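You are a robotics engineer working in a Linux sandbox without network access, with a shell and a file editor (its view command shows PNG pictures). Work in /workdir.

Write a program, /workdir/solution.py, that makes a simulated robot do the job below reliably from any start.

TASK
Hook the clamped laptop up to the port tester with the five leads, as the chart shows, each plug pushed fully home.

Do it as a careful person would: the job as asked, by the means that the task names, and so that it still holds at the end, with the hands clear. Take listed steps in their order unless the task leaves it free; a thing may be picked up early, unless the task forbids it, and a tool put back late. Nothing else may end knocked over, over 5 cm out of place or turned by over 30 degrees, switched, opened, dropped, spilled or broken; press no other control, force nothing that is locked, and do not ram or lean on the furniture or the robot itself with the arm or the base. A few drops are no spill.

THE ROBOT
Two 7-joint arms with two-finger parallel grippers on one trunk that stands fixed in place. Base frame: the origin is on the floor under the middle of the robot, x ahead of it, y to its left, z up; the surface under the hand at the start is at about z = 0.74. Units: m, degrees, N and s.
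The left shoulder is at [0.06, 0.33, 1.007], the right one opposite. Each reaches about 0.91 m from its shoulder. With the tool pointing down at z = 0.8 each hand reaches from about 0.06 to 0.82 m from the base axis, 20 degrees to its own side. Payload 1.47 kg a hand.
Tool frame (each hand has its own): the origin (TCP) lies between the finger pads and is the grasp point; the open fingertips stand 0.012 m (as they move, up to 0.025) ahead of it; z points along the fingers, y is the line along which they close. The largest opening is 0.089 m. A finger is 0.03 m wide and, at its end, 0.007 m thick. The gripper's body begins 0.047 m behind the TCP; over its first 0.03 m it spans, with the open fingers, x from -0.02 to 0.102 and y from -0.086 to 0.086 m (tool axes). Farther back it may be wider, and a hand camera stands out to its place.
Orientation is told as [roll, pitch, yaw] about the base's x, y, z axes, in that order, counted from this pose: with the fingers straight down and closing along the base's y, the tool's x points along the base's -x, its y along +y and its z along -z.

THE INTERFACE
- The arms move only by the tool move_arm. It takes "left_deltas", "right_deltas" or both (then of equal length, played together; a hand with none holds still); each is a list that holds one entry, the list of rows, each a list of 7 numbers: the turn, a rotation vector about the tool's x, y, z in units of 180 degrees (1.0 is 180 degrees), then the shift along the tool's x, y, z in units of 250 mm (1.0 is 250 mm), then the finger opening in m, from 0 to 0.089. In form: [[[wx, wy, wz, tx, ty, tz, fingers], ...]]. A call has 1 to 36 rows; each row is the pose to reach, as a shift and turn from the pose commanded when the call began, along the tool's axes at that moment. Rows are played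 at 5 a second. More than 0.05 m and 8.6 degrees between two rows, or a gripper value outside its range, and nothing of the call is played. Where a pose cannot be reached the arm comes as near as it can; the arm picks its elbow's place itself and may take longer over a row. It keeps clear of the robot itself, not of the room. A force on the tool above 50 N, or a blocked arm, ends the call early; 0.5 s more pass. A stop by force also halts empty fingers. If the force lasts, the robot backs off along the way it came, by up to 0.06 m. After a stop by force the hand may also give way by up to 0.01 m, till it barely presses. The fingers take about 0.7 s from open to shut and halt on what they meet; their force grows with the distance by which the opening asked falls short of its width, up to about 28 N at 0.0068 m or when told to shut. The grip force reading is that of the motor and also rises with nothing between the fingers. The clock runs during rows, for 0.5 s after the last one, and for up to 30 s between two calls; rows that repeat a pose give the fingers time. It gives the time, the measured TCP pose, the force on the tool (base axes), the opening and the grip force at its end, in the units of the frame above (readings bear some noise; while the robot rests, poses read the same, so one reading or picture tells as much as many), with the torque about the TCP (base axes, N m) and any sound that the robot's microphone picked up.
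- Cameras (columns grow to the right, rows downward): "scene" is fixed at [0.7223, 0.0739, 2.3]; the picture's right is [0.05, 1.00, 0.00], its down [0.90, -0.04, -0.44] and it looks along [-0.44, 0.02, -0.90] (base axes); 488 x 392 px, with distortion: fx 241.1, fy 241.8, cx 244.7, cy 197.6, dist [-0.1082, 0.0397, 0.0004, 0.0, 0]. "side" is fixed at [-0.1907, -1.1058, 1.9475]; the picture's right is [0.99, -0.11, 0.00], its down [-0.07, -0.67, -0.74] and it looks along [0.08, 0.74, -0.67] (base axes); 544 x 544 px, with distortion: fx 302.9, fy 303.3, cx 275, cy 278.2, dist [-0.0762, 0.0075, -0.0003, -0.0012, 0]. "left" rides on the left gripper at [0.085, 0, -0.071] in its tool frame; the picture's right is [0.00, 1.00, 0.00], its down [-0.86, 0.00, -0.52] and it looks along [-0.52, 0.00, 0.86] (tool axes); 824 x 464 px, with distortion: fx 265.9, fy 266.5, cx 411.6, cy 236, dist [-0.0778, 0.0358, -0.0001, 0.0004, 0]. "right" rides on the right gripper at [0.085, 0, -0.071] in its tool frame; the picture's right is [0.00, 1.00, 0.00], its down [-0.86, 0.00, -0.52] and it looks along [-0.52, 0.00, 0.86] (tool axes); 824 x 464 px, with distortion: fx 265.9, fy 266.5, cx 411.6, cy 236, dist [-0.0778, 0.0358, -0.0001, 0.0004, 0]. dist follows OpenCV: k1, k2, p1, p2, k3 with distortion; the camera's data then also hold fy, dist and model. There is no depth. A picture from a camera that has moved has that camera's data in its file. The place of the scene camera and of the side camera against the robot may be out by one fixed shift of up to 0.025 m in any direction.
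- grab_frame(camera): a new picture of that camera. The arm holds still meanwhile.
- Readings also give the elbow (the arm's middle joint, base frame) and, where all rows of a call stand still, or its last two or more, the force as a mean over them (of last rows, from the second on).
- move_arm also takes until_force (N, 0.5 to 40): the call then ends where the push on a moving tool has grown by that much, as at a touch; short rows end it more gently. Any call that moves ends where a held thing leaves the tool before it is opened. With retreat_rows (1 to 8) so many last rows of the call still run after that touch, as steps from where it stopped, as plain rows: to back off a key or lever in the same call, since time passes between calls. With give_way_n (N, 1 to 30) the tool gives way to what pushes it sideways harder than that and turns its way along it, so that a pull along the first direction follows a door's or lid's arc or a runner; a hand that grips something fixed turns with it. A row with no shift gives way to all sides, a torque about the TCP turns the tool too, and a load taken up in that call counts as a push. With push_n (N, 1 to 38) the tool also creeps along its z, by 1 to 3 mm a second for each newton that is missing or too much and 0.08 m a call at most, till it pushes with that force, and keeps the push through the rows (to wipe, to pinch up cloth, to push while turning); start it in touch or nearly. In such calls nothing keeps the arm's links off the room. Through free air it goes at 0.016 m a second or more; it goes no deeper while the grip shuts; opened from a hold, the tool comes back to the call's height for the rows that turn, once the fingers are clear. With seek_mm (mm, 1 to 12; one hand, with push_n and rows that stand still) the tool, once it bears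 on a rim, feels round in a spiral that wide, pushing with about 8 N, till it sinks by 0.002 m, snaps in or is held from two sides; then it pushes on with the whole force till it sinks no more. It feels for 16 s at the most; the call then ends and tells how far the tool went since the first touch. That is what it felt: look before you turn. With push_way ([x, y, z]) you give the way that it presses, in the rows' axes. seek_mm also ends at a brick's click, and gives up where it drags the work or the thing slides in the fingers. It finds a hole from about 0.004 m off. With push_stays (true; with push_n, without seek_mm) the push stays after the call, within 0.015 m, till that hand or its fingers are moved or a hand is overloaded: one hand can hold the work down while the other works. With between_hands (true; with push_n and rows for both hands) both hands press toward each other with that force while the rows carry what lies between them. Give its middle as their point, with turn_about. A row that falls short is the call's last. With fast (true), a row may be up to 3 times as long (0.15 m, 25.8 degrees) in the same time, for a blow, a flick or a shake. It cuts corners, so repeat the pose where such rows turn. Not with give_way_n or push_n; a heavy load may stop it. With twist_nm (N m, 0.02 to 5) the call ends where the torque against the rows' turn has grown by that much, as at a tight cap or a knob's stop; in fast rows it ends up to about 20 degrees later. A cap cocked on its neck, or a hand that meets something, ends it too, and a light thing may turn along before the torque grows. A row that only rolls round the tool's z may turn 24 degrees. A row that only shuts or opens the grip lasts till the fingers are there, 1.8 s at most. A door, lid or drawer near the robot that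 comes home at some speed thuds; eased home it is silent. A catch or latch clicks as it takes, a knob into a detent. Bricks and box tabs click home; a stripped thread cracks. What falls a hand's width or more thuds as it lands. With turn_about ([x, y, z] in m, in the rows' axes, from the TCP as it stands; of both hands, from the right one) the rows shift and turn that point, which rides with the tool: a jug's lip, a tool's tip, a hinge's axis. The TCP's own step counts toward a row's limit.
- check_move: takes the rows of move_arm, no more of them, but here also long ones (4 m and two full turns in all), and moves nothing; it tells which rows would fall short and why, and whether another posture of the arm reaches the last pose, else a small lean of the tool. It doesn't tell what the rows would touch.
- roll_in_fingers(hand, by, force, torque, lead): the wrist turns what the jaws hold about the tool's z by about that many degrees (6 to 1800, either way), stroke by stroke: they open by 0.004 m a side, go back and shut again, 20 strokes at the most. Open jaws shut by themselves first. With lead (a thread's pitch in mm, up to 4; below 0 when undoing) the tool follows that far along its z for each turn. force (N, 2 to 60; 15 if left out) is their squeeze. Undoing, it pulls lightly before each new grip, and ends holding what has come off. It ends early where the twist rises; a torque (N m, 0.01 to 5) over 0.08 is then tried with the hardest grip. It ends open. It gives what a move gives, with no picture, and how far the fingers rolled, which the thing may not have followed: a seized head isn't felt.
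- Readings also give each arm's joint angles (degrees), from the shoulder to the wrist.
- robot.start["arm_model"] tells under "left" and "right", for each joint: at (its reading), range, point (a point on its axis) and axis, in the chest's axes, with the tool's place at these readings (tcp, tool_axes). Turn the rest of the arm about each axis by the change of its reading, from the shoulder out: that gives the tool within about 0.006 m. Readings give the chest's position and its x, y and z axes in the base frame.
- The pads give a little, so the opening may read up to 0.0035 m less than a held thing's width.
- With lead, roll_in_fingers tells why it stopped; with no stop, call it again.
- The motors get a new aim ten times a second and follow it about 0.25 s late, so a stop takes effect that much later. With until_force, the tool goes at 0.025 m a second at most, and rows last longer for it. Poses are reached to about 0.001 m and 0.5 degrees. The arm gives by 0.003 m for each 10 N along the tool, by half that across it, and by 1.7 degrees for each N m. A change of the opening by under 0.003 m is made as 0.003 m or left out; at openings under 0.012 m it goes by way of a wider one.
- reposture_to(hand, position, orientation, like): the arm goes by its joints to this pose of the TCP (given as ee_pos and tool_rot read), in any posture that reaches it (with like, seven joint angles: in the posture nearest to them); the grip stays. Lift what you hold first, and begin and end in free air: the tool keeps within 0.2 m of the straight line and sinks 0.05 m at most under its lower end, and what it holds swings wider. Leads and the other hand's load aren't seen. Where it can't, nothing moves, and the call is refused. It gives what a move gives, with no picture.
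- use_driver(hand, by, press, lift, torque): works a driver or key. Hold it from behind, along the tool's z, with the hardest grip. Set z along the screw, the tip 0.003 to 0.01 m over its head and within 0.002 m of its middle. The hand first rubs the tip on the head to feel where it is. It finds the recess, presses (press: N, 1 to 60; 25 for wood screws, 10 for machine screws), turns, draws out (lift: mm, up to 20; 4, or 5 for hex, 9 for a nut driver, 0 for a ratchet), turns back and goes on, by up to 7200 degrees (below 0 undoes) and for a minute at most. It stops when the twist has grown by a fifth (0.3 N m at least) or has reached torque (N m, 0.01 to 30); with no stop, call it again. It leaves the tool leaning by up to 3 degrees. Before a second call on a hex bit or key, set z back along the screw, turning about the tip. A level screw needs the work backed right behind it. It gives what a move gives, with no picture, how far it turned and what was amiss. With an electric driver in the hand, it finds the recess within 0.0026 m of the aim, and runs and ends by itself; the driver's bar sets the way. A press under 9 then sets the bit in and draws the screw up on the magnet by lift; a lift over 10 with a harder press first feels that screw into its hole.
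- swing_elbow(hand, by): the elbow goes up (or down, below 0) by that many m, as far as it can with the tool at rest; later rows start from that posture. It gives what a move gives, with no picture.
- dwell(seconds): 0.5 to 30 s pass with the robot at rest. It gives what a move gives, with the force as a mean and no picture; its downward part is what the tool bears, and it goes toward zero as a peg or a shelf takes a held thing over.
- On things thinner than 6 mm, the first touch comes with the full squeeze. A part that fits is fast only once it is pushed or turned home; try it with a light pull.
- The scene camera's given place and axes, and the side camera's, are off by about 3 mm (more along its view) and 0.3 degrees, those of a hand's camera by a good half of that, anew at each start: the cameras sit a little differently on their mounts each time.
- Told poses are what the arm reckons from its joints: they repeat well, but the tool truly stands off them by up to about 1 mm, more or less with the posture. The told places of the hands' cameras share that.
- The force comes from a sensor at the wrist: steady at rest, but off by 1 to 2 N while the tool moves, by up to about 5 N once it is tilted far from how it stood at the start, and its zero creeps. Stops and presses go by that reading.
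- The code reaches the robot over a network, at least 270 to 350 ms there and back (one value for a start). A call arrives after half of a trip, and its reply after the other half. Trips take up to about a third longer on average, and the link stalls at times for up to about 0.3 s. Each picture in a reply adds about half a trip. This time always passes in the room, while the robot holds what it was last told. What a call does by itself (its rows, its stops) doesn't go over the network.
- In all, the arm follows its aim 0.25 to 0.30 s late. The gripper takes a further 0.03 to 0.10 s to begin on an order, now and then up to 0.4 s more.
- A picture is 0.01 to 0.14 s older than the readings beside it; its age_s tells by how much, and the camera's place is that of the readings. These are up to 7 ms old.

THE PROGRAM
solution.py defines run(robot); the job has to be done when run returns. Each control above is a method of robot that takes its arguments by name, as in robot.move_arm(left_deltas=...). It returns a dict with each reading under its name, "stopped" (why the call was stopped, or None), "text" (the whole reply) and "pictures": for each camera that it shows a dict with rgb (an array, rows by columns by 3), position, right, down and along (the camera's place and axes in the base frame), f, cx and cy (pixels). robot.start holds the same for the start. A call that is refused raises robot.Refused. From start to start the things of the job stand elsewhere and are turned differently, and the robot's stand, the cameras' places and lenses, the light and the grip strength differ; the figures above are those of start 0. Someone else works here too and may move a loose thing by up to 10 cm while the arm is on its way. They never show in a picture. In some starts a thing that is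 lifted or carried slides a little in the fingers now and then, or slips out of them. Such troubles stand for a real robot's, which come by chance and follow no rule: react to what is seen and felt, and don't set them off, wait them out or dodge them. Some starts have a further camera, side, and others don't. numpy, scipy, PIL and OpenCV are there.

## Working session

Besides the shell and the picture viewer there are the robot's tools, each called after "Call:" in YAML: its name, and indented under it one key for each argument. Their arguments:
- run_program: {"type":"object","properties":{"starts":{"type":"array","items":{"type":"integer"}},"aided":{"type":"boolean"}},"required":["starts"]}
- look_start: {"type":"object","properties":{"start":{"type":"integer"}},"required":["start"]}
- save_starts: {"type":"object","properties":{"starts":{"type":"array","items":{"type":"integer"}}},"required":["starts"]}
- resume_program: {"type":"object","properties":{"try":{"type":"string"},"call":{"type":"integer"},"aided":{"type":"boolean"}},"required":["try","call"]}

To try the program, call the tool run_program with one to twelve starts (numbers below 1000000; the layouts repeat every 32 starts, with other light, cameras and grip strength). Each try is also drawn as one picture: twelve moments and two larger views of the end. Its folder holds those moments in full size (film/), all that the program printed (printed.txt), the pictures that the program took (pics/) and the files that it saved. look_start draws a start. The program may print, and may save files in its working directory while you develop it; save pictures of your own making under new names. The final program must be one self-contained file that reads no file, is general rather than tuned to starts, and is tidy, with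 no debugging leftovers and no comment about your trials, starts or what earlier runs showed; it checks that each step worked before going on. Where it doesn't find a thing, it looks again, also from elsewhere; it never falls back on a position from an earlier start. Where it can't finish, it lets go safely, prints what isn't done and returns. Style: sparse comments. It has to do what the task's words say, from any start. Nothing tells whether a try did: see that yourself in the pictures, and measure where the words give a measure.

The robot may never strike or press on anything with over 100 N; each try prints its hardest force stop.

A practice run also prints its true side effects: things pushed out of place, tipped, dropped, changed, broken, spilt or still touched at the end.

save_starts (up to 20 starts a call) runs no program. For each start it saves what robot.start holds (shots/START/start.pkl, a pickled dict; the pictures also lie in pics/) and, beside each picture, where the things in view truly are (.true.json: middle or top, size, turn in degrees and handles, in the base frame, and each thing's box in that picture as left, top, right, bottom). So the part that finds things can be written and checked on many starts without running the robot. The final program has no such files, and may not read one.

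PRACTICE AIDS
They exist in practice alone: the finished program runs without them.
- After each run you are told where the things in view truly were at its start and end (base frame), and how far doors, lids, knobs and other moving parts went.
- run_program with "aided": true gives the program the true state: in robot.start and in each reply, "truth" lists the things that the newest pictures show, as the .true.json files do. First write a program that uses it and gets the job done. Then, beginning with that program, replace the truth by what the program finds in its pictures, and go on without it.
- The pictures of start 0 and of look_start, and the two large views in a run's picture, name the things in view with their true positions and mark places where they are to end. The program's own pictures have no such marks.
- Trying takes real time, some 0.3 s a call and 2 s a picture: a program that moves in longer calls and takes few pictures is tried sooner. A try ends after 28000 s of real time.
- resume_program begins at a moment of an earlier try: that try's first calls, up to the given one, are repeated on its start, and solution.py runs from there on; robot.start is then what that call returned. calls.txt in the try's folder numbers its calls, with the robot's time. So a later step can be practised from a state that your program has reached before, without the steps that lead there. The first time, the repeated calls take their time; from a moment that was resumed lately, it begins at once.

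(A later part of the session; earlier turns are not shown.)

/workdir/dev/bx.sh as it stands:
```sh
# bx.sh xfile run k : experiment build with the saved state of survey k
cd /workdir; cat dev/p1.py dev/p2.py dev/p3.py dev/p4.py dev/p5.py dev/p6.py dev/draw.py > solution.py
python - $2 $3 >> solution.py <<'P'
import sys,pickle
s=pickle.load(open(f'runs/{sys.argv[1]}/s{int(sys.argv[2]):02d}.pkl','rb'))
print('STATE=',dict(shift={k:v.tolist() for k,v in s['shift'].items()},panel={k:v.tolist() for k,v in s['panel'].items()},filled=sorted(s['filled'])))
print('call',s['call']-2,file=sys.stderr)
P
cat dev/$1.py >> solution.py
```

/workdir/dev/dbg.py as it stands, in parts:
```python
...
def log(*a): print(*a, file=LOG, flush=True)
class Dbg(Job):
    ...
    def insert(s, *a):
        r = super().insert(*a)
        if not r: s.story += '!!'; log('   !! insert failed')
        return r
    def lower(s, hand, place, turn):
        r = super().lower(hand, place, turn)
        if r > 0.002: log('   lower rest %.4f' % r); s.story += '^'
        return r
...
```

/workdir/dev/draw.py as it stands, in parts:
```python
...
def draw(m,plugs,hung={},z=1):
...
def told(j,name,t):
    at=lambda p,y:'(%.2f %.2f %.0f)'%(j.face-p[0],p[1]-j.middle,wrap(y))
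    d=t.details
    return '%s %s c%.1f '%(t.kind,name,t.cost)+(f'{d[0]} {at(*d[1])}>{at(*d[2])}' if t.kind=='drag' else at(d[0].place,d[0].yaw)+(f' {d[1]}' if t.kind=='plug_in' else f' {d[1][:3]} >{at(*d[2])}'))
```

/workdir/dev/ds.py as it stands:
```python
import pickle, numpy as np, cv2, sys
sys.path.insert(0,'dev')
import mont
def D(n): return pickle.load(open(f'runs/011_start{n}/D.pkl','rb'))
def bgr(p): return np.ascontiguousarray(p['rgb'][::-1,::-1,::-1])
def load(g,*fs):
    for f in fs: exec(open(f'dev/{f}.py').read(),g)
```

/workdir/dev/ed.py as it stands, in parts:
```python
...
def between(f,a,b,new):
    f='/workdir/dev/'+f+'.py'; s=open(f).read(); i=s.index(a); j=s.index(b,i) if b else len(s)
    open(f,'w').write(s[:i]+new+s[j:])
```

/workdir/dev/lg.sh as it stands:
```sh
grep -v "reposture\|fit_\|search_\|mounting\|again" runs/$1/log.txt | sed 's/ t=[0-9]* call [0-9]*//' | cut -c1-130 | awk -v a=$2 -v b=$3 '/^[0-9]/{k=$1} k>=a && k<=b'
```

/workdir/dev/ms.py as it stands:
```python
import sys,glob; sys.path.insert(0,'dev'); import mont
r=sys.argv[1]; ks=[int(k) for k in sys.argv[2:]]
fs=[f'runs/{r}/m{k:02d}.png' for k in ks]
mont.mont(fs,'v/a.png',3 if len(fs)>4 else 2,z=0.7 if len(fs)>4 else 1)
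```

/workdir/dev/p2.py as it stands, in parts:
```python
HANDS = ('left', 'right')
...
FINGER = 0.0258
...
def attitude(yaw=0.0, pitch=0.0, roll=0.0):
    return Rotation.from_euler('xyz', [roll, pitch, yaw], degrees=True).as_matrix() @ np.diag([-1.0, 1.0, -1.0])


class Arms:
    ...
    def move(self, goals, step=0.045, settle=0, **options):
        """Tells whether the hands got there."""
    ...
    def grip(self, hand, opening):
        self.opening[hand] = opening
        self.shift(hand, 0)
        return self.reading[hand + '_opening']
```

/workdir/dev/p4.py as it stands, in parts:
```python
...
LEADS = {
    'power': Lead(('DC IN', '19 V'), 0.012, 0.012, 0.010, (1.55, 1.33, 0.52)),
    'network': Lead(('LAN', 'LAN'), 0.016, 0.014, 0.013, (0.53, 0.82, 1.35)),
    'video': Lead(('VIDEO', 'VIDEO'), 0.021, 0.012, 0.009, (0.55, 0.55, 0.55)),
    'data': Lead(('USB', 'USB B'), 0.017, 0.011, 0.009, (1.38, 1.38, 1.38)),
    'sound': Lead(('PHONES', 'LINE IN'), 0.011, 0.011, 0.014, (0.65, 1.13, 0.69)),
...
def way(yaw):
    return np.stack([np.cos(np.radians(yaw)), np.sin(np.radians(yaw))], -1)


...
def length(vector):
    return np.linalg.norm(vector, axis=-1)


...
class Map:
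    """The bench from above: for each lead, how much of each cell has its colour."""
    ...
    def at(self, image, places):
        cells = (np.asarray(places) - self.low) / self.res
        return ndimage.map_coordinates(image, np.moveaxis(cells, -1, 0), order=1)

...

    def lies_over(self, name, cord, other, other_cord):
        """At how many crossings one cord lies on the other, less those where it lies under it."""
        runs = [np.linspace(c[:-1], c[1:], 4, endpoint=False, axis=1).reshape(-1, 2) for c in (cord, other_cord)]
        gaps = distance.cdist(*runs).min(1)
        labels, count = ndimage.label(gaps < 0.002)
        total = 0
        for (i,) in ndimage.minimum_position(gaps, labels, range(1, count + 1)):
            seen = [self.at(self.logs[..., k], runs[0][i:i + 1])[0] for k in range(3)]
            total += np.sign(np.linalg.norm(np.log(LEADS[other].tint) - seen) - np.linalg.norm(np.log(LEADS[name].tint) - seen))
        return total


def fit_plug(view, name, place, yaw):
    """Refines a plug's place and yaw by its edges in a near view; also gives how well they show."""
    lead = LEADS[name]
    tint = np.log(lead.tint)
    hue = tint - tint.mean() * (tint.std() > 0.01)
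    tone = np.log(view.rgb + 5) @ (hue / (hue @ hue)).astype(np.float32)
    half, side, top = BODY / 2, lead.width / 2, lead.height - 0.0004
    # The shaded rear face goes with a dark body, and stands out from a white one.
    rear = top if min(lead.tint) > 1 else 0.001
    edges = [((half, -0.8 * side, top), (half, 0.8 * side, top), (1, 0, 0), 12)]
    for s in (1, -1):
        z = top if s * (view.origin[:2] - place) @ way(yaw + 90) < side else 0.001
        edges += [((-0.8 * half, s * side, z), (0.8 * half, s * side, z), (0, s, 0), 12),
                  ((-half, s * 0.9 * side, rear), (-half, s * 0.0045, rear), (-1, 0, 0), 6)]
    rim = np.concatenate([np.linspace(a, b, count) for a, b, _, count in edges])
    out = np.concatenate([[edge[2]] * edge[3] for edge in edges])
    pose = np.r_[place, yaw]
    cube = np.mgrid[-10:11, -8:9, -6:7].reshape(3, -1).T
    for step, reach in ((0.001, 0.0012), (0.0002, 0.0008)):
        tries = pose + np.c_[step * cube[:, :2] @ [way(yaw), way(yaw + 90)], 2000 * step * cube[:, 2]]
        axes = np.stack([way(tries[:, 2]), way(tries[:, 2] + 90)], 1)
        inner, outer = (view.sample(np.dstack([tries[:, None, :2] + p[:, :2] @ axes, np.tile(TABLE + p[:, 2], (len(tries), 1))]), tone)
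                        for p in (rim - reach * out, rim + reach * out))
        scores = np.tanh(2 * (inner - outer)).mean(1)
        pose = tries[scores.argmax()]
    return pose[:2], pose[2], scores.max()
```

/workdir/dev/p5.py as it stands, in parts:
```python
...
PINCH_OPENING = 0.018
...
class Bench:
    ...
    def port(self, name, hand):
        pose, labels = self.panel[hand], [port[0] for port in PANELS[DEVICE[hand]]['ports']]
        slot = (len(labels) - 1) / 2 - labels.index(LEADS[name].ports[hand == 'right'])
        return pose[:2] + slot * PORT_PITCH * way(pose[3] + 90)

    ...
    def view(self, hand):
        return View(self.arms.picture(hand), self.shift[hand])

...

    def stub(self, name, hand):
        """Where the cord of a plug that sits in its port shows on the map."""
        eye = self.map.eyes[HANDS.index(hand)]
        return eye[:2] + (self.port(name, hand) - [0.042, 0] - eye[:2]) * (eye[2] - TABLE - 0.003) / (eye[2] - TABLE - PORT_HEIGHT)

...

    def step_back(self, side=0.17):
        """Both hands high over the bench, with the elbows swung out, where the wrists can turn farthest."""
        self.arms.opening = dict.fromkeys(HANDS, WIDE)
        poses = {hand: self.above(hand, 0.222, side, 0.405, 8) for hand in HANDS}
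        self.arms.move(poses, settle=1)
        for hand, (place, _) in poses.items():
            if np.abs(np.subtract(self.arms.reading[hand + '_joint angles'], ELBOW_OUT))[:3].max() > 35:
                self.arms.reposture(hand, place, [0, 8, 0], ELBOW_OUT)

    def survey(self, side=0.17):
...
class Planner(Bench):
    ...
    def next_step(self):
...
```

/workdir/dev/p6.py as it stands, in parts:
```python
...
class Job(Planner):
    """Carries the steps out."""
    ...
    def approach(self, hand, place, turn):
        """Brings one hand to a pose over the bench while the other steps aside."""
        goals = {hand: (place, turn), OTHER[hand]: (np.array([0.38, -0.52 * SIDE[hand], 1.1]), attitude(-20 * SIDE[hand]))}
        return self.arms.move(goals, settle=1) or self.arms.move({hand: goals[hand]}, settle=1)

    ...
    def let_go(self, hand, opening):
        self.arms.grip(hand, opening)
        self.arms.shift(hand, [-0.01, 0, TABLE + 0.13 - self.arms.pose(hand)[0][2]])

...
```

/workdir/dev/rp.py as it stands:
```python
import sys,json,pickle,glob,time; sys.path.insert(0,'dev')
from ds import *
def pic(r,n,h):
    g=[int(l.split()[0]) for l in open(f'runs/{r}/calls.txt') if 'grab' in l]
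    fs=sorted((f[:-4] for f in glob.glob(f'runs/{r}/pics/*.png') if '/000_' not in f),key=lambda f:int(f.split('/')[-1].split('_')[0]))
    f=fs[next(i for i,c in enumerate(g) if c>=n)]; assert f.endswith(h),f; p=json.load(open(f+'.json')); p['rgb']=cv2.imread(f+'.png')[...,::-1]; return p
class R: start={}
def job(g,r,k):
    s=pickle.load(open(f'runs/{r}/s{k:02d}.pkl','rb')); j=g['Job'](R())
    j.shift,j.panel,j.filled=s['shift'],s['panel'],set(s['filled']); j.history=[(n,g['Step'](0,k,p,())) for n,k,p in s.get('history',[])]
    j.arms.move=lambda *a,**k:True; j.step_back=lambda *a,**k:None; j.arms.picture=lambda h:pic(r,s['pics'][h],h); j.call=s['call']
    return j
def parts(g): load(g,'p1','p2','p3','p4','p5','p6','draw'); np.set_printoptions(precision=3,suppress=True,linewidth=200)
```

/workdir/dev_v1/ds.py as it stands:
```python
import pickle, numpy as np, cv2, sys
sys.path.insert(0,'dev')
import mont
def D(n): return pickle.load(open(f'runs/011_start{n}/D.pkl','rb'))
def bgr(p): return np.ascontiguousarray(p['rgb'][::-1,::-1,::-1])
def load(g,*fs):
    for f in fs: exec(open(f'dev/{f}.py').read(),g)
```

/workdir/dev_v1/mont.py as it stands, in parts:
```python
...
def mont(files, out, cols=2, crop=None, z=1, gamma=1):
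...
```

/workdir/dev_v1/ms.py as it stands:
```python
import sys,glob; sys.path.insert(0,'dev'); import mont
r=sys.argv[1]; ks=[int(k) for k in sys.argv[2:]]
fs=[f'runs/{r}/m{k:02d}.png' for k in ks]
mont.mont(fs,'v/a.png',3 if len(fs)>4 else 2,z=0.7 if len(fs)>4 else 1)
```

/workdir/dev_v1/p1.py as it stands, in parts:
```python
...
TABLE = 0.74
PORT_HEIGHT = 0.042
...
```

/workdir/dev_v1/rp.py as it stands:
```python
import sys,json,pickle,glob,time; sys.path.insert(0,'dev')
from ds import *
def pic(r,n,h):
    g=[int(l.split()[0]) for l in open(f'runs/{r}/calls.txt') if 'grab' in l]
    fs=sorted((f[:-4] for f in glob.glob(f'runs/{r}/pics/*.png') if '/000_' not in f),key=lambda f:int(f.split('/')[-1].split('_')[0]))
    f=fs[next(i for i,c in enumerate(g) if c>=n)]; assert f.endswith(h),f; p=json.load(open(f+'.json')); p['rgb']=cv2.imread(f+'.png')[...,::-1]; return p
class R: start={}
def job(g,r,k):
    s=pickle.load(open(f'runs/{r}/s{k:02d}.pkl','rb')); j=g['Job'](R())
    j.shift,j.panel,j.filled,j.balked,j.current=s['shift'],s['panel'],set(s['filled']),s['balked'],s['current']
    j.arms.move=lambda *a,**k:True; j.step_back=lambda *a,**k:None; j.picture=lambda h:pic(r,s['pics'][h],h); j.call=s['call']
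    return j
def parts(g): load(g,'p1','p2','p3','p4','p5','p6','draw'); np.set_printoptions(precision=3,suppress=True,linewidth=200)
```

View /workdir/v/a.png

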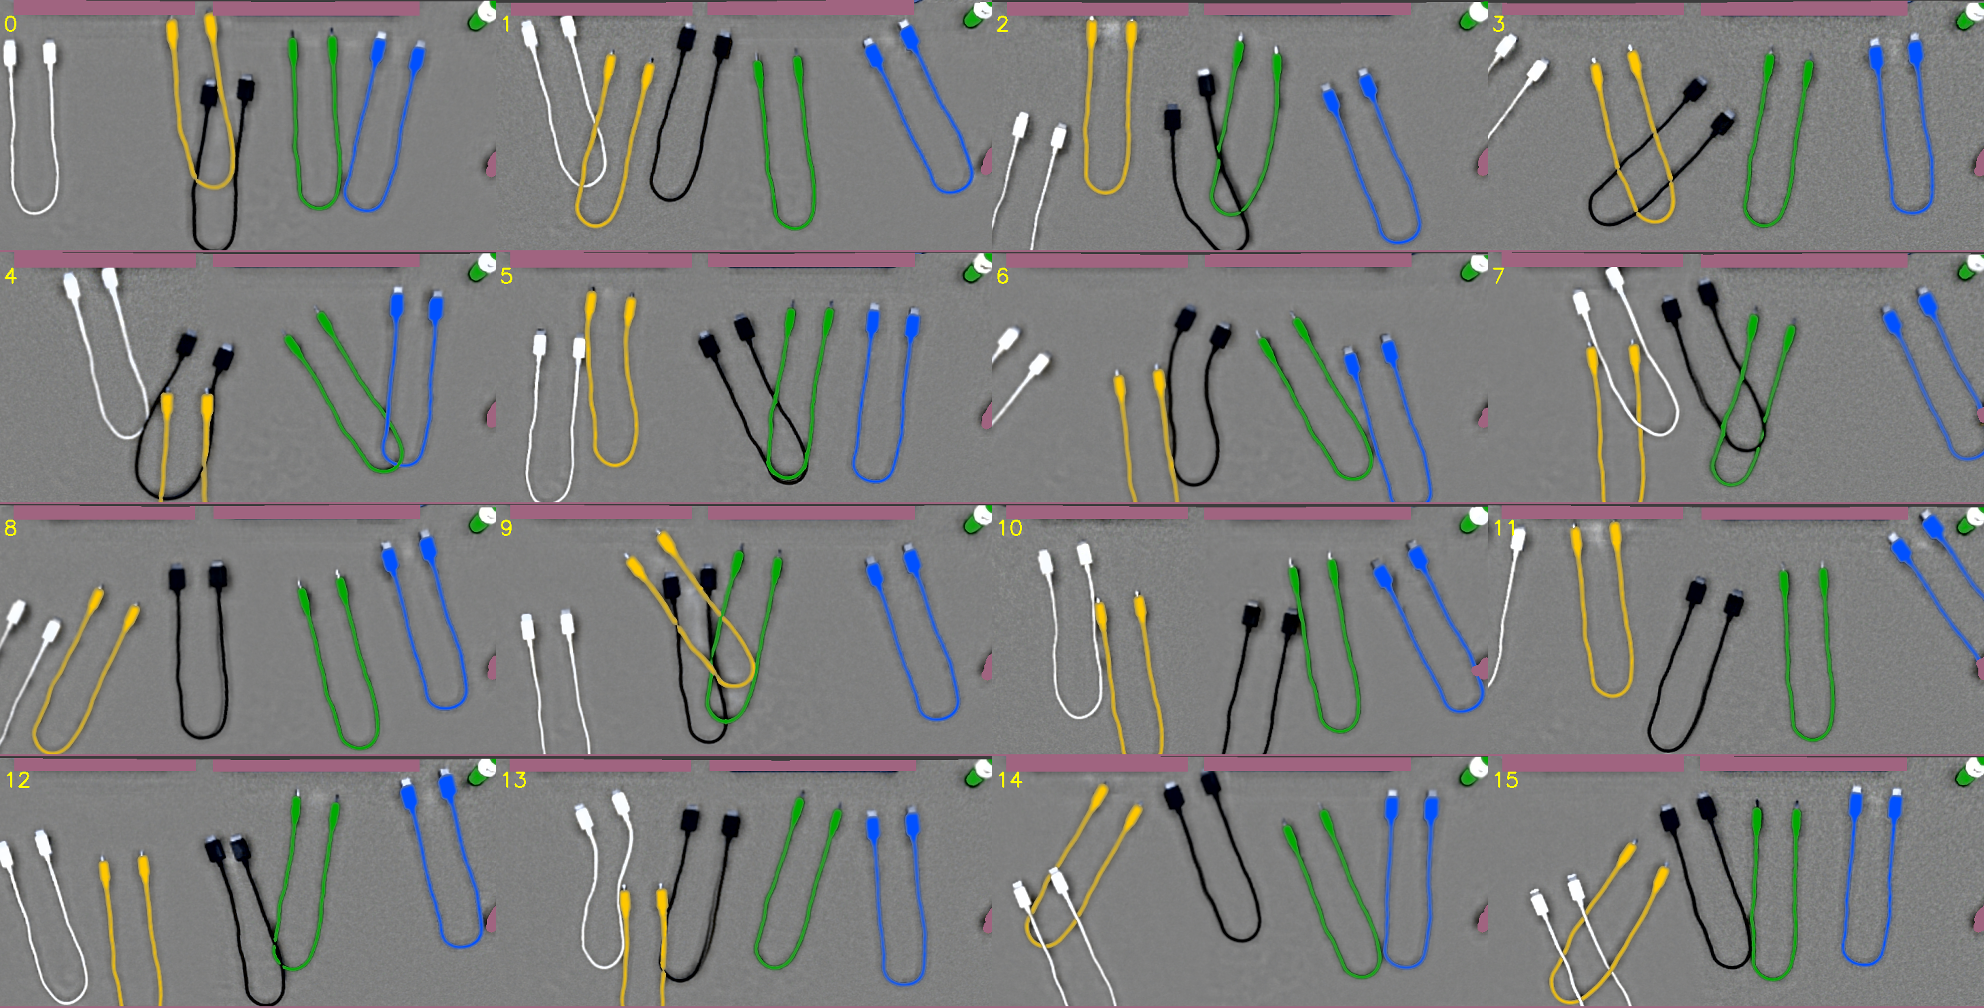

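```bash
cd /workdir && for s in 41 36 79 71 77; do echo "== $s"; cat runs/031_start$s/printed.txt | cut -c1-400; done; sh dev/lg.sh 031_start41 0 22; python dev/ms.py 031_start41 0 1 2 3 4 5 6 7 8 9 10 11
```

```text
== 41
8 filled  Is Is rd Id Id dv dv rv Iv4 dv7 dv7 dv6 Iv dn dn rn dn In dn In Ip5 dp6 (unseated) dp^ (unseated) rd^ dd dd Id dd6 dd dv^ dn dn rn dn dn dn rn In dn dn5 In dv4 dv dd Id (nosnap) dv rv dv rv Iv (nosnap) dv Iv dp dp Ip Ip ds ds ds ds
== 36
10 filled  Iv Iv Ip dp Ip ds Is Is (nosnap) dd dd rd Id Id dn dn6 rn dn (unseated) In In dd16^ dd14^ dd16 (unseated) dd^ dd Id dp dp5 dp^ dp6 (unseated) Ip (nosnap) dn In ds Is Is dd dd Id (nosnap) IdPPPPPPPPPP
== 79
10 filled  Iv Iv ds Is ds Is dn dn rn In In rd Id Id dp11 (unseated) dp dd4 dd6 dd Id Ip IpPPPPPPPPPP
== 71
10 filled  Iv Iv ds ds Is Is dd dd dd dd Id Id dp Ip Ip dn dn dn rn dn rn In (nosnap) InPPPPPPPPPP
== 77
10 filled  Iv Iv dp Ip4 dp Ip ds ds Is (nosnap) Is dd dd rd Id Id dn rn In InPPPPPPPPPP
0 plug_in sound c0.2 (0.07 -0.05 -18) left
1 plug_in sound c0.2 (0.07 -0.10 -26) right
2 relay data c1.5 (0.16 0.21 8) ('left', 0, -15) >(0.23 0.00 -35)
3 plug_in data c0.2 (0.16 0.26 26) left
4 plug_in data c0.3 (0.23 -0.01 -80) right
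5 drag video c1.4 left (0.16 0.00 48)>(0.38 -0.05 48)
6 drag video c1.6 left (0.32 -0.04 80)>(0.27 -0.23 98)
7 relay video c3.1 (0.32 -0.20 147) ('left', 0, -15) >(0.22 0.02 35)
8 plug_in video c4.3 (0.22 0.02 37) left
9 drag video c7.1 left (0.11 -0.05 65)>(0.12 -0.08 65)
10 drag video c7.0 left (0.13 0.07 70)>(0.08 0.26 51)
11 drag video c5.8 left (0.17 0.02 -43)>(0.27 -0.02 -50)
12 plug_in video c0.3 (0.23 -0.00 -24) right
13 drag network c1.3 right (0.11 -0.32 16)>(0.16 -0.34 16)
14 drag network c1.1 left (0.27 -0.28 -9)>(0.34 -0.29 -9)
15 relay network c1.5 (0.16 -0.28 12) ('right', 0, -15) >(0.23 0.00 35)
16 drag network c1.1 right (0.26 -0.03 53)>(0.28 -0.05 53)
17 plug_in network c0.2 (0.14 -0.32 -39) right
18 drag network c1.1 left (0.25 -0.05 88)>(0.25 -0.08 88)
19 plug_in network c0.4 (0.25 -0.04 90) left
20 plug_in power c4.8 (0.24 0.15 145) left
21 drag power c6.2 left (0.05 0.04 20)>(0.32 0.14 -26)
  !! heard pop call 296
  !! stopped stopped in row 3 (left hand): the force on the tool passed its limit at 62 N (the readings are from after the  call 2
  !! unseated {('sound', 'right'), ('sound', 'left'), ('data', 'right'), ('network', 'left'), ('data', 'left'), ('video', 'left'),
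22 drag power c1.8 left (0.20 0.18 33)>(0.30 0.24 33)
  !! heard pop, pop, pop call 300
  !! stopped stopped in row 6 (left hand): the force on the tool passed its limit at 62 N (the readings are from after the  call 3
  !! heard pop call 301
   lower rest 0.0032
  !! unseated {('network', 'right'), ('video', 'right')}
```

View /workdir/v/a.png

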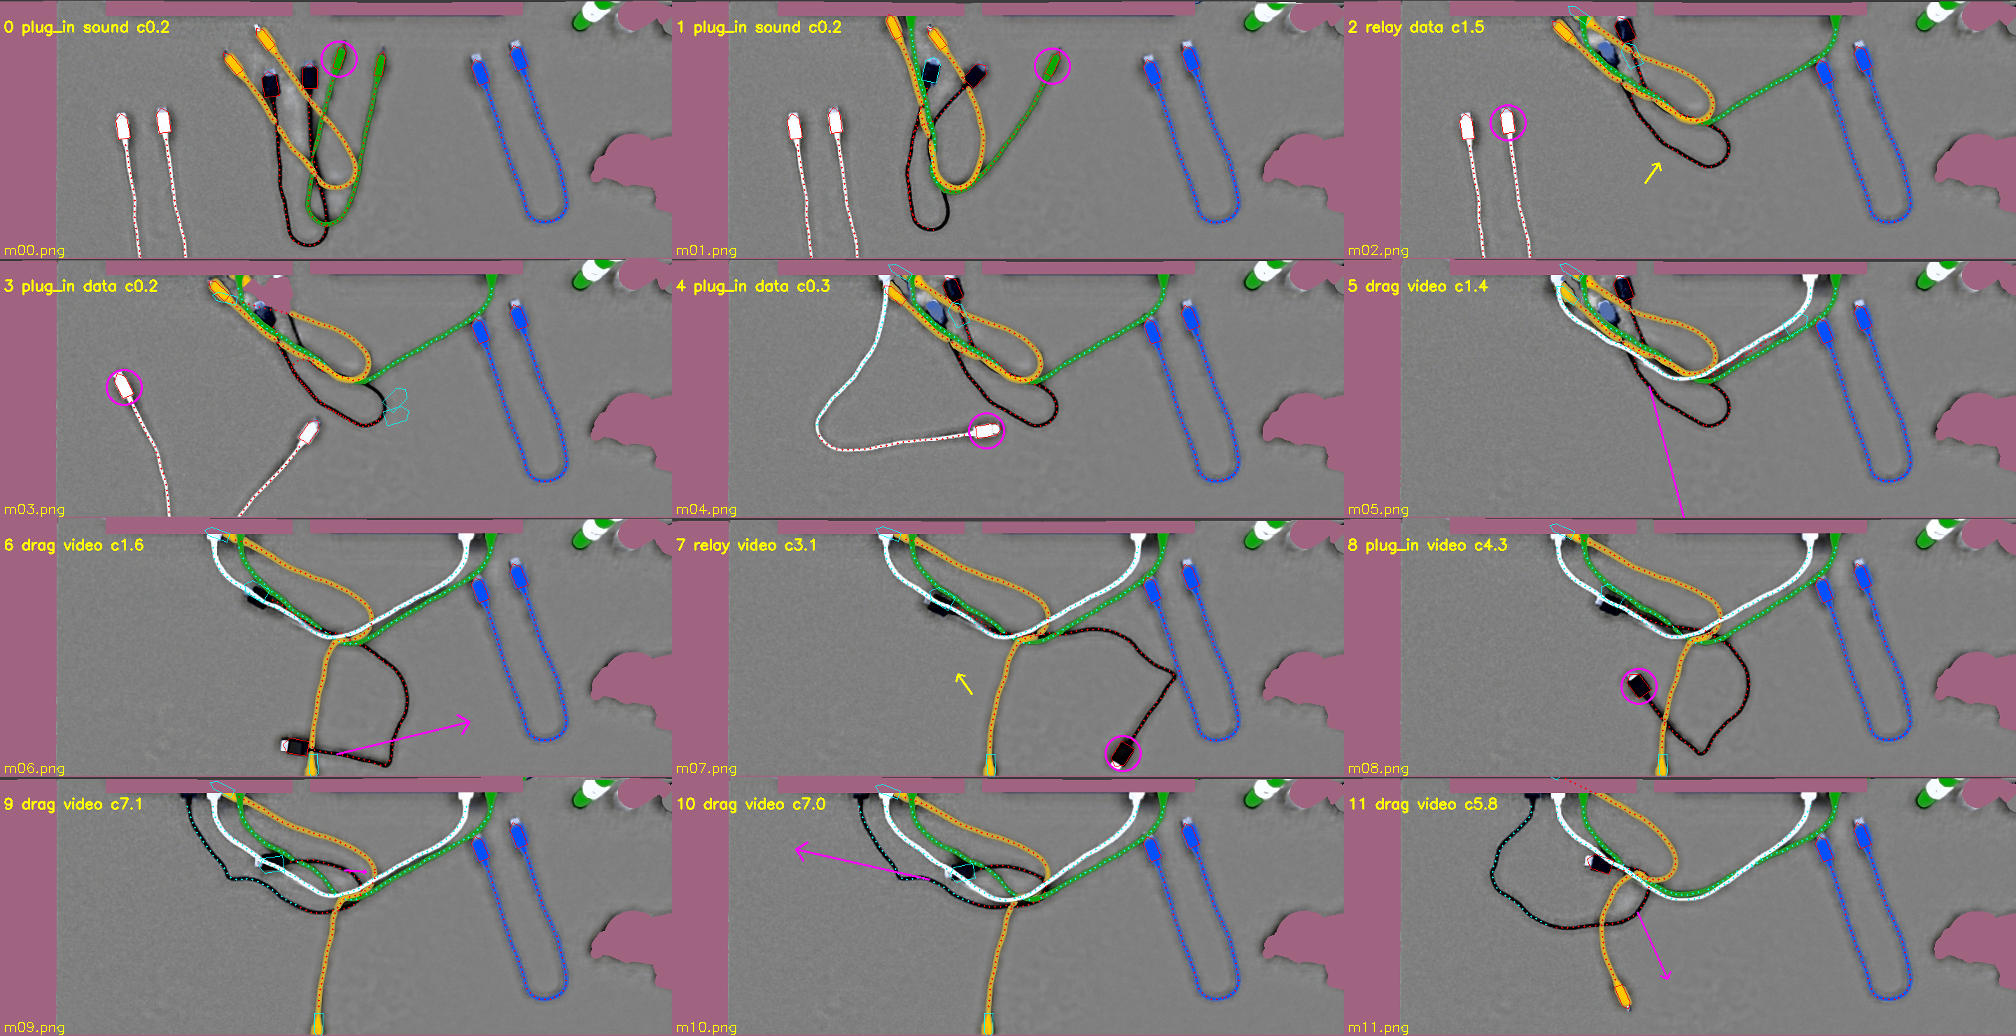

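View /workdir/start0/pics/000_side.png

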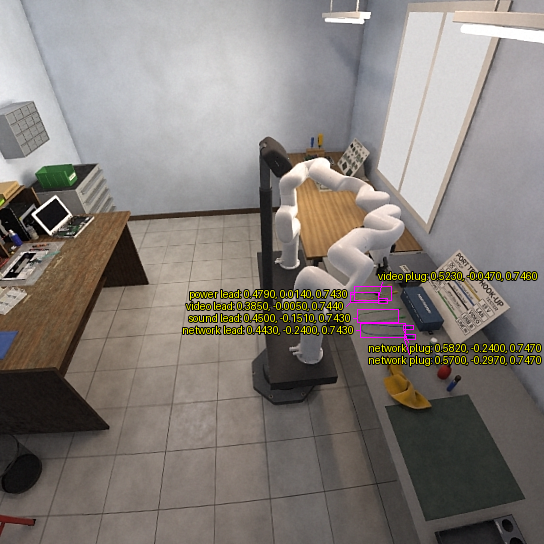

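```bash
cd /workdir && ls runs/031_start41 runs/031_start41/film | head -30; ls shots; grep -c . runs/031_start41/calls.txt; tail -2 runs/031_start64/calls.txt | cut -c1-200; cat dev/mont.py
```

```text
runs/031_start41:
calls.txt
film
film.png
log.txt
m00.png
m01.png
m02.png
m03.png
m04.png
m05.png
m06.png
m07.png
m08.png
m09.png
m10.png
m11.png
m12.png
m13.png
m14.png
m15.png
m16.png
m17.png
m18.png
m19.png
m20.png
m21.png
m22.png
m23.png
m24.png
0
1
10
11
12
13
14
15
2
3
4
5
6
7
8
9
772
367 790.3 s move_arm
368 791.4 s move_arm
import cv2, numpy as np, sys
def mont(files, out, cols=2, crop=None, z=1, gamma=1):
    ims=[]
    for f in files:
        im=cv2.imread(f) if isinstance(f,str) else f
        if crop: im=im[crop[1]:crop[3],crop[0]:crop[2]]
        if z!=1: im=cv2.resize(im,None,fx=z,fy=z,interpolation=cv2.INTER_CUBIC)
        if gamma!=1: im=(255*(im/255.)**gamma).astype(np.uint8)
        im=im.copy()
        if isinstance(f,str): cv2.putText(im,f.split('/')[-1],(3,im.shape[0]-5),0,0.45,(0,255,255),1)
        ims.append(im)
    H=max(i.shape[0] for i in ims); W=max(i.shape[1] for i in ims)
    ims=[cv2.copyMakeBorder(i,0,H-i.shape[0],0,W-i.shape[1],0) for i in ims]
    while len(ims)%cols: ims.append(np.zeros_like(ims[0]))
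    cv2.imwrite(out,np.vstack([np.hstack(ims[i:i+cols]) for i in range(0,len(ims),cols)]))
```

```bash
cd /workdir && sh dev/lg.sh 031_start36 13 17; sh dev/lg.sh 031_start79 14 15; python - <<'P'
import sys; sys.path.insert(0,'dev'); import mont
mont.mont([f'runs/031_start36/m{k:02d}.png' for k in (15,16,17)]+[f'runs/031_start79/m{k:02d}.png' for k in (13,14,15)],'v/a.png',3,z=0.7)
P
```

```text
13 drag network c2.5 right (0.15 -0.15 -81)>(0.30 0.00 -74)
14 drag network c5.9 left (0.25 -0.02 90)>(0.27 0.34 67)
15 relay network c3.0 (0.30 0.24 -127) ('right', 0, -15) >(0.23 0.00 -35)
16 drag network c3.1 right (0.22 0.09 -33)>(0.27 0.33 -55)
  !! unseated {('data', 'right')}
17 plug_in network c0.4 (0.29 0.18 -43) right
14 drag power c10.8 left (0.33 0.13 55)>(0.39 0.15 55)
  !! unseated {('data', 'right')}
15 drag power c1.2 left (0.20 0.09 -34)>(0.29 0.14 -34)
  !! heard pop call 218
```

View /workdir/v/a.png

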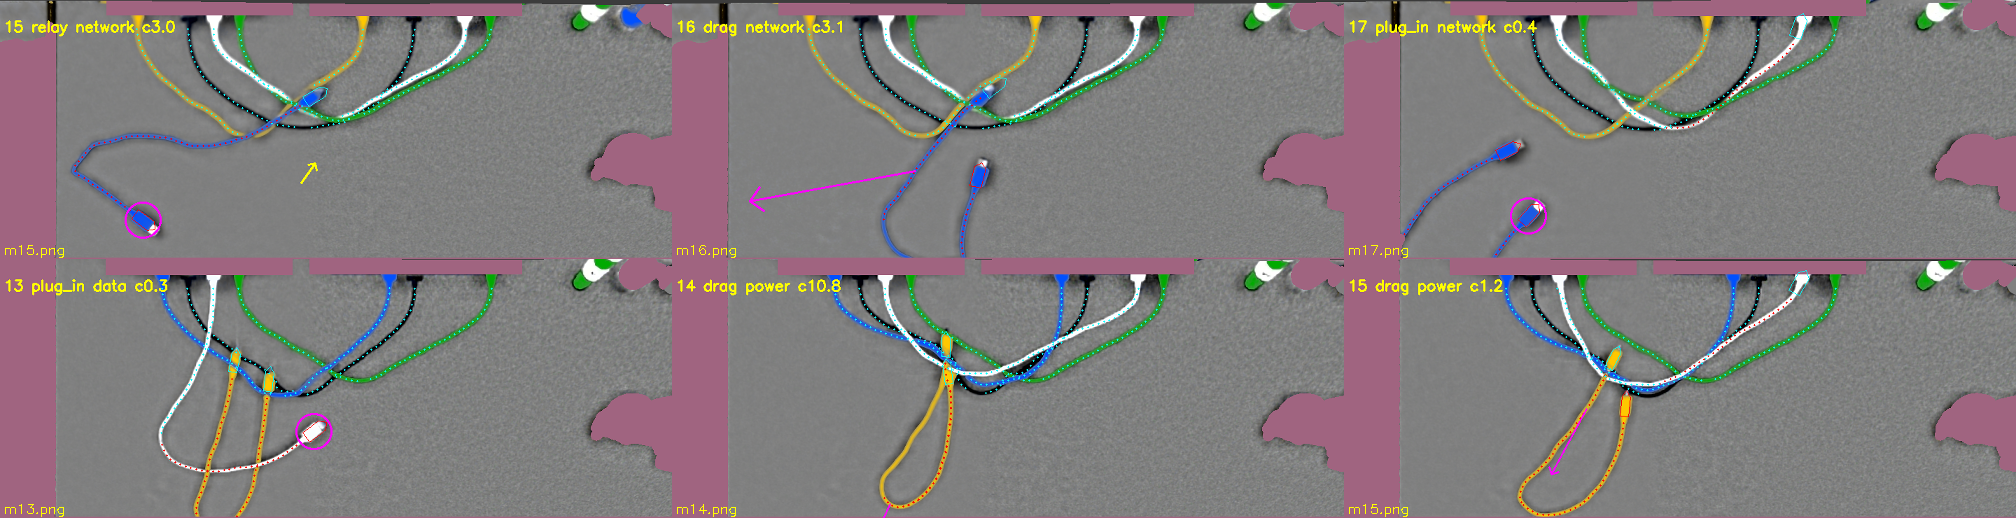

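```bash
cd /workdir && cat > dev/x11.py <<'E'

np.set_printoptions(precision=3,suppress=True,linewidth=200)
def restore(robot,s):
    j=Job(robot); j.shift={k:np.array(v) for k,v in s['shift'].items()}; j.panel={k:np.array(v) for k,v in s['panel'].items()}; j.filled=set(map(tuple,s['filled'])); return j
def run(robot):
    j=restore(robot,STATE); a=j.arms; j.survey(); name,step=j.next_step(); print(told(j,name,step))
    hand,start,end=step.details
    turn, level = attitude(start[1]), TABLE + FINGER - 0.0003
    a.opening[hand] = PINCH_OPENING
    j.approach(hand, np.r_[start[0], TABLE + 0.12], turn)
    j.lower(hand, np.r_[start[0], level], turn); print(a.grip(hand,0))
    a.move({hand: (np.r_[start[0], level + 0.008], turn)}, step=0.01,settle=2)
    f0=np.array(a.reading[hand+'_force']); print(f0)
    n=int(length(end[0]-start[0])/0.008); out=[]
    for i in range(1,n+1):
        t=i/n
        a.move({hand:(np.r_[start[0]*(1-t)+end[0]*t,level+0.008],attitude(start[1]*(1-t)+end[1]*t))},step=0.004,until_force=1.5,settle=0)
        f=np.array(a.reading[hand+'_force'])-f0
        out.append('%d%s(%.1f %.1f %.1f)'%(i,'*' if a.reading['stopped'] else '',*f))
    print(' '.join(out))
    j.let_go(hand,PINCH_OPENING); j.survey(); im,P=draw(j.map,j.plugs,j.hung); cv2.imwrite('m00.png',im)
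E
sh dev/bx.sh x11 031_start36 16
```

```text
call 226
```

Call:
resume_program:
  try: "031_start36"
  call: 226

```text
start 36: the program ran to its end; ended at 546 s after 33 calls; force stops 0; side effects: none; picture: runs/032_start36/film.png
truly, at the start (base frame, m): power lead middle [0.298, -0.005, 0.741]; power plug middle [0.433, 0.02, 0.746], turned -92.0 degrees; power plug middle [0.431, -0.038, 0.746], turned -92.0 degrees; network lead middle [0.439, -0.336, 0.744]; network plug middle [0.577, -0.317, 0.747], turned -92.0 degrees; network plug middle [0.572, -0.374, 0.747], turned -92.0 degrees; video lead middle [0.383, 0.006, 0.745]; video plug middle [0.518, -0.008, 0.746], turned -112.0 degrees; video plug middle [0.497, -0.062, 0.746], turned -112.0 degrees; data lead middle [0.479, 0.096, 0.743]; data plug middle [0.6, 0.159, 0.745], turned -75.0 degrees; data plug middle [0.615, 0.103, 0.745], turned -75.0 degrees; sound lead middle [0.421, -0.259, 0.744]; sound plug middle [0.52, -0.162, 0.745], turned -54.0 degrees; sound plug middle [0.554, -0.21, 0.745], turned -58.0 degrees; swab tube middle [0.625, -0.437, 0.784], turned -90.0 degrees
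truly, at the end (base frame, m): power lead middle [0.52, 0.03, 0.76]; power plug middle [0.621, 0.193, 0.782], turned -90.0 degrees; power plug middle [0.621, -0.134, 0.782], turned -91.0 degrees; network lead middle [0.288, 0.114, 0.738]; network plug middle [0.419, 0.082, 0.747], turned -144.0 degrees; network plug middle [0.368, 0.013, 0.747], turned -116.0 degrees; video lead middle [0.519, -0.037, 0.759]; video plug middle [0.62, 0.127, 0.782], turned -90.0 degrees; video plug middle [0.62, -0.199, 0.782], turned -91.0 degrees; data lead middle [0.528, -0.082, 0.762]; data plug middle [0.62, 0.093, 0.782], turned -90.0 degrees; data plug middle [0.62, -0.263, 0.782], turned -98.0 degrees; sound lead middle [0.529, -0.112, 0.764]; sound plug middle [0.623, 0.061, 0.782], turned -90.0 degrees; sound plug middle [0.623, -0.298, 0.782], turned -91.0 degrees; swab tube middle [0.625, -0.437, 0.784], turned -90.0 degrees
drag network c2.8 left (0.21 0.08 -39)>(0.30 0.21 -46)
0.0032
[ 0.2 -0.2 -0.1]
1(0.4 -0.4 0.0) 2(0.6 -0.6 0.2) 3(0.8 -0.5 -0.1) 4(0.9 -1.0 0.1) 5(0.5 -1.0 0.5) 6(1.3 -1.5 0.2) 7(-0.2 0.0 0.2) 8(0.5 -0.6 0.4) 9(-0.1 -0.2 0.2) 10(-0.1 -0.3 0.1) 11(0.1 -0.3 0.2) 12(0.0 -0.2 0.1) 13(0.4 -0.2 0.3) 14(0.0 -0.2 0.3) 15(0.1 -0.2 0.2) 16(-0.1 -0.2 0.3) 17(0.1 -0.5 0.2) 18(0.1 -0.1 0.1) 19(0.3 0.1 0.3) 20(0.2 -0.3 0.4)
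```

```bash
cd /workdir && cp -r dev bak/dev_031 && cat dev/ed.py && cat > /tmp/e1.py <<'E'
import sys; sys.path.insert(0,'dev')
from ed import *
between('p4','    def lies_over(','def fit_plug', '''    def beneath(self, name, cord, other, other_cord):
        """The places where one cord passes under another."""
        runs = [np.linspace(c[:-1], c[1:], 4, endpoint=False, axis=1).reshape(-1, 2) for c in (cord, other_cord)]
        gaps = distance.cdist(*runs).min(1)
        labels, count = ndimage.label(gaps < 0.002)
        places = runs[0][[i for i, in ndimage.minimum_position(gaps, labels, range(1, count + 1))]]
        seen = np.stack([self.at(self.logs[..., k], places) for k in range(3)], -1)
        return list(places[length(seen - np.log(LEADS[other].tint)) < length(seen - np.log(LEADS[name].tint))])


''')
between('p5','    def stub(','    def step_back', '''    def stub(self, name, hand, skew=0, out=0.042):
        """Where the cord of a plug that sits in its port, askew by so much, shows on the map."""
        eye = self.map.eyes[HANDS.index(hand)]
        place = self.port(name, hand) - out * way(self.panel[hand][3] + skew)
        return eye[:2] + (place - eye[:2]) * (eye[2] - TABLE - 0.003) / (eye[2] - TABLE - PORT_HEIGHT)

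    def skew_of(self, name, hand):
        """How far a plug is turned in its port, or None if the map doesn't show it there."""
        skews = np.arange(-40, 41)
        body, boot = (np.stack([self.stub(name, hand, skews, out) for out in outs], 1) for outs in (np.linspace(0.016, 0.026, 5), np.linspace(0.03, 0.042, 5)))
        share, aside = self.map.share[name], way(skews + 90)[:, None]
        filled = np.minimum(self.map.at(share, body).mean(1), self.map.at(share, boot).mean(1))
        flanks = sum(self.map.at(share, boot + side * aside).mean(1) for side in (0.007, -0.007))
        best = ndimage.gaussian_filter1d(filled - flanks / 2, 3).argmax()
        self.dbg = filled[best], flanks[best]
        return skews[best] if filled[best] > 0.3 else None

''')
E
python /tmp/e1.py && cat > dev/t24.py <<'E'
import sys,os,glob; sys.path.insert(0,'dev')
from rp import *
parts(globals())
for a in sys.argv[1:]:
    r,ks=a.split(':')
    ks=[int(k) for k in ks.split(',')] if ks!='L' else [len(glob.glob(f'runs/{r}/s??.pkl'))-1]
    for k in ks:
        j=job(globals(),r,k); c=np.array([j.face,j.middle])
        j.map=Map([j.view(h) for h in HANDS],c+[-0.35,-0.52],c+[0.02,0.44],0.001,j.hidden)
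        out=[]
        for h in HANDS:
            for n in LEADS:
                s=j.skew_of(n,h); out.append('%s%s:%s(%.1f)'%(n[0],h[0].upper() if (n,h) in j.filled else '-',s,j.dbg[0]))
        print(r[-7:],k,' '.join(out))
E
python dev/t24.py 031_start36:16,17,L 031_start79:14,15,L 031_start64:3,L 031_start67:L 031_start69:L 031_start71:L 031_start77:L 031_start41:2,3,5,12,21,22,23
```

```text
def sub(f,*pairs):
    f='/workdir/dev/'+f+'.py'; s=open(f).read()
    for a,b in pairs:
        assert s.count(a)==1,(f,a,s.count(a))
        s=s.replace(a,b)
    open(f,'w').write(s)
def between(f,a,b,new):
    f='/workdir/dev/'+f+'.py'; s=open(f).read(); i=s.index(a); j=s.index(b,i) if b else len(s)
    open(f,'w').write(s[:i]+new+s[j:])Traceback (most recent call last):
  File "/workdir/dev/t24.py", line 6, in <module>
    ks=[int(k) for k in ks.split(',')] if ks!='L' else [len(glob.glob(f'runs/{r}/s??.pkl'))-1]
        ~~~^^^
ValueError: invalid literal for int() with base 10: 'L'
```

```bash
cd /workdir && sed -i "s|    ks=\[int(k).*|    ks=[int(k) if k!='L' else len(glob.glob(f'runs/{r}/s??.pkl'))-1 for k in ks.split(',')]|" dev/t24.py && python dev/t24.py 031_start36:16,17,L 031_start79:14,15,L 031_start64:3,L 031_start67:L 031_start69:L 031_start71:L 031_start77:L 031_start41:2,3,5,12,21,22,23
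```

```text
start36 16 pL:None(0.2) n-:None(0.0) vL:None(0.0) dL:None(0.0) sL:None(0.0) pR:None(0.0) n-:None(0.0) vR:None(0.0) dR:None(0.0) sR:None(0.0)
start36 17 pL:None(0.2) n-:None(0.0) vL:None(0.0) dL:None(0.0) sL:None(0.2) pR:None(0.0) n-:None(0.0) vR:None(0.0) dR:None(0.0) sR:None(0.2)
start36 40 pL:None(0.2) nL:None(0.0) vL:None(0.0) dL:None(0.0) sL:None(0.0) pR:None(0.0) nR:None(0.0) vR:None(0.0) dR:None(0.0) sR:None(0.0)
start79 14 p-:None(0.0) nL:None(0.0) vL:None(0.2) dL:None(0.0) sL:None(0.2) p-:None(0.0) nR:None(0.0) vR:None(0.0) dR:None(0.3) sR:0(0.3)
start79 15 p-:None(0.0) nL:None(0.0) vL:None(0.2) dL:None(0.0) sL:None(0.2) p-:None(0.0) nR:None(0.0) vR:None(0.0) dR:None(0.0) sR:None(0.3)
start79 23 pL:None(0.2) nL:None(0.0) vL:None(0.2) dL:None(0.0) sL:None(0.2) pR:None(0.0) nR:None(0.0) vR:None(0.0) dR:None(0.3) sR:0(0.3)
start64 3 p-:None(0.0) n-:None(0.0) v-:None(0.1) d-:None(0.0) sL:None(0.0) p-:None(0.0) n-:None(0.0) v-:None(0.0) d-:None(0.0) sR:None(0.2)
start64 23 pL:None(0.2) nL:None(0.0) vL:None(0.0) dL:None(0.0) sL:None(0.0) pR:None(0.3) nR:None(0.3) vR:None(0.0) dR:None(0.2) sR:None(0.2)
start67 21 pL:None(0.2) nL:None(0.0) vL:None(0.0) dL:None(0.0) sL:None(0.2) pR:None(0.0) nR:None(0.0) vR:None(0.0) dR:None(0.0) sR:None(0.0)
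start69 19 pL:None(0.2) nL:None(0.0) vL:None(0.0) dL:None(0.0) sL:None(0.0) pR:None(0.0) nR:None(0.0) vR:None(0.0) dR:-1(0.3) sR:-1(0.3)
start71 24 pL:None(0.2) nL:None(0.0) vL:None(0.0) dL:None(0.0) sL:None(0.2) pR:None(0.0) nR:None(0.0) vR:None(0.0) dR:None(0.0) sR:None(0.2)
start77 20 pL:None(0.0) nL:None(0.0) vL:None(0.0) dL:None(0.0) sL:None(0.0) pR:None(0.0) nR:None(0.0) vR:None(0.0) dR:None(0.0) sR:None(0.0)
start41 2 p-:None(0.0) n-:None(0.0) v-:None(0.0) d-:None(0.0) sL:None(0.2) p-:None(0.0) n-:None(0.0) v-:None(0.0) d-:None(0.0) sR:None(0.2)
start41 3 p-:None(0.0) n-:None(0.0) v-:None(0.0) d-:None(0.0) sL:None(0.2) p-:None(0.0) n-:None(0.0) v-:None(0.0) d-:None(0.0) sR:None(0.0)
start41 5 p-:None(0.0) n-:None(0.0) v-:None(0.0) dL:None(0.0) sL:None(0.2) p-:None(0.0) n-:None(0.0) v-:None(0.0) dR:None(0.0) sR:None(0.2)
start41 12 p-:None(0.0) n-:None(0.0) vL:None(0.0) dL:None(0.0) sL:None(0.2) p-:None(0.0) n-:None(0.0) v-:None(0.0) dR:None(0.0) sR:None(0.2)
start41 21 pL:None(0.2) nL:None(0.0) vL:None(0.0) dL:None(0.0) sL:None(0.2) p-:None(0.0) nR:None(0.0) vR:None(0.0) dR:None(0.0) sR:None(0.2)
start41 22 pL:None(0.0) nL:None(0.0) vL:None(0.0) dL:None(0.0) sL:None(0.0) p-:None(0.0) nR:None(0.0) vR:None(0.0) dR:None(0.0) sR:None(0.0)
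start41 23 p-:None(0.2) n-:None(0.0) v-:None(0.0) d-:None(0.0) s-:None(0.0) p-:None(0.0) nR:None(0.0) vR:None(0.0) d-:None(0.0) s-:None(0.0)
```

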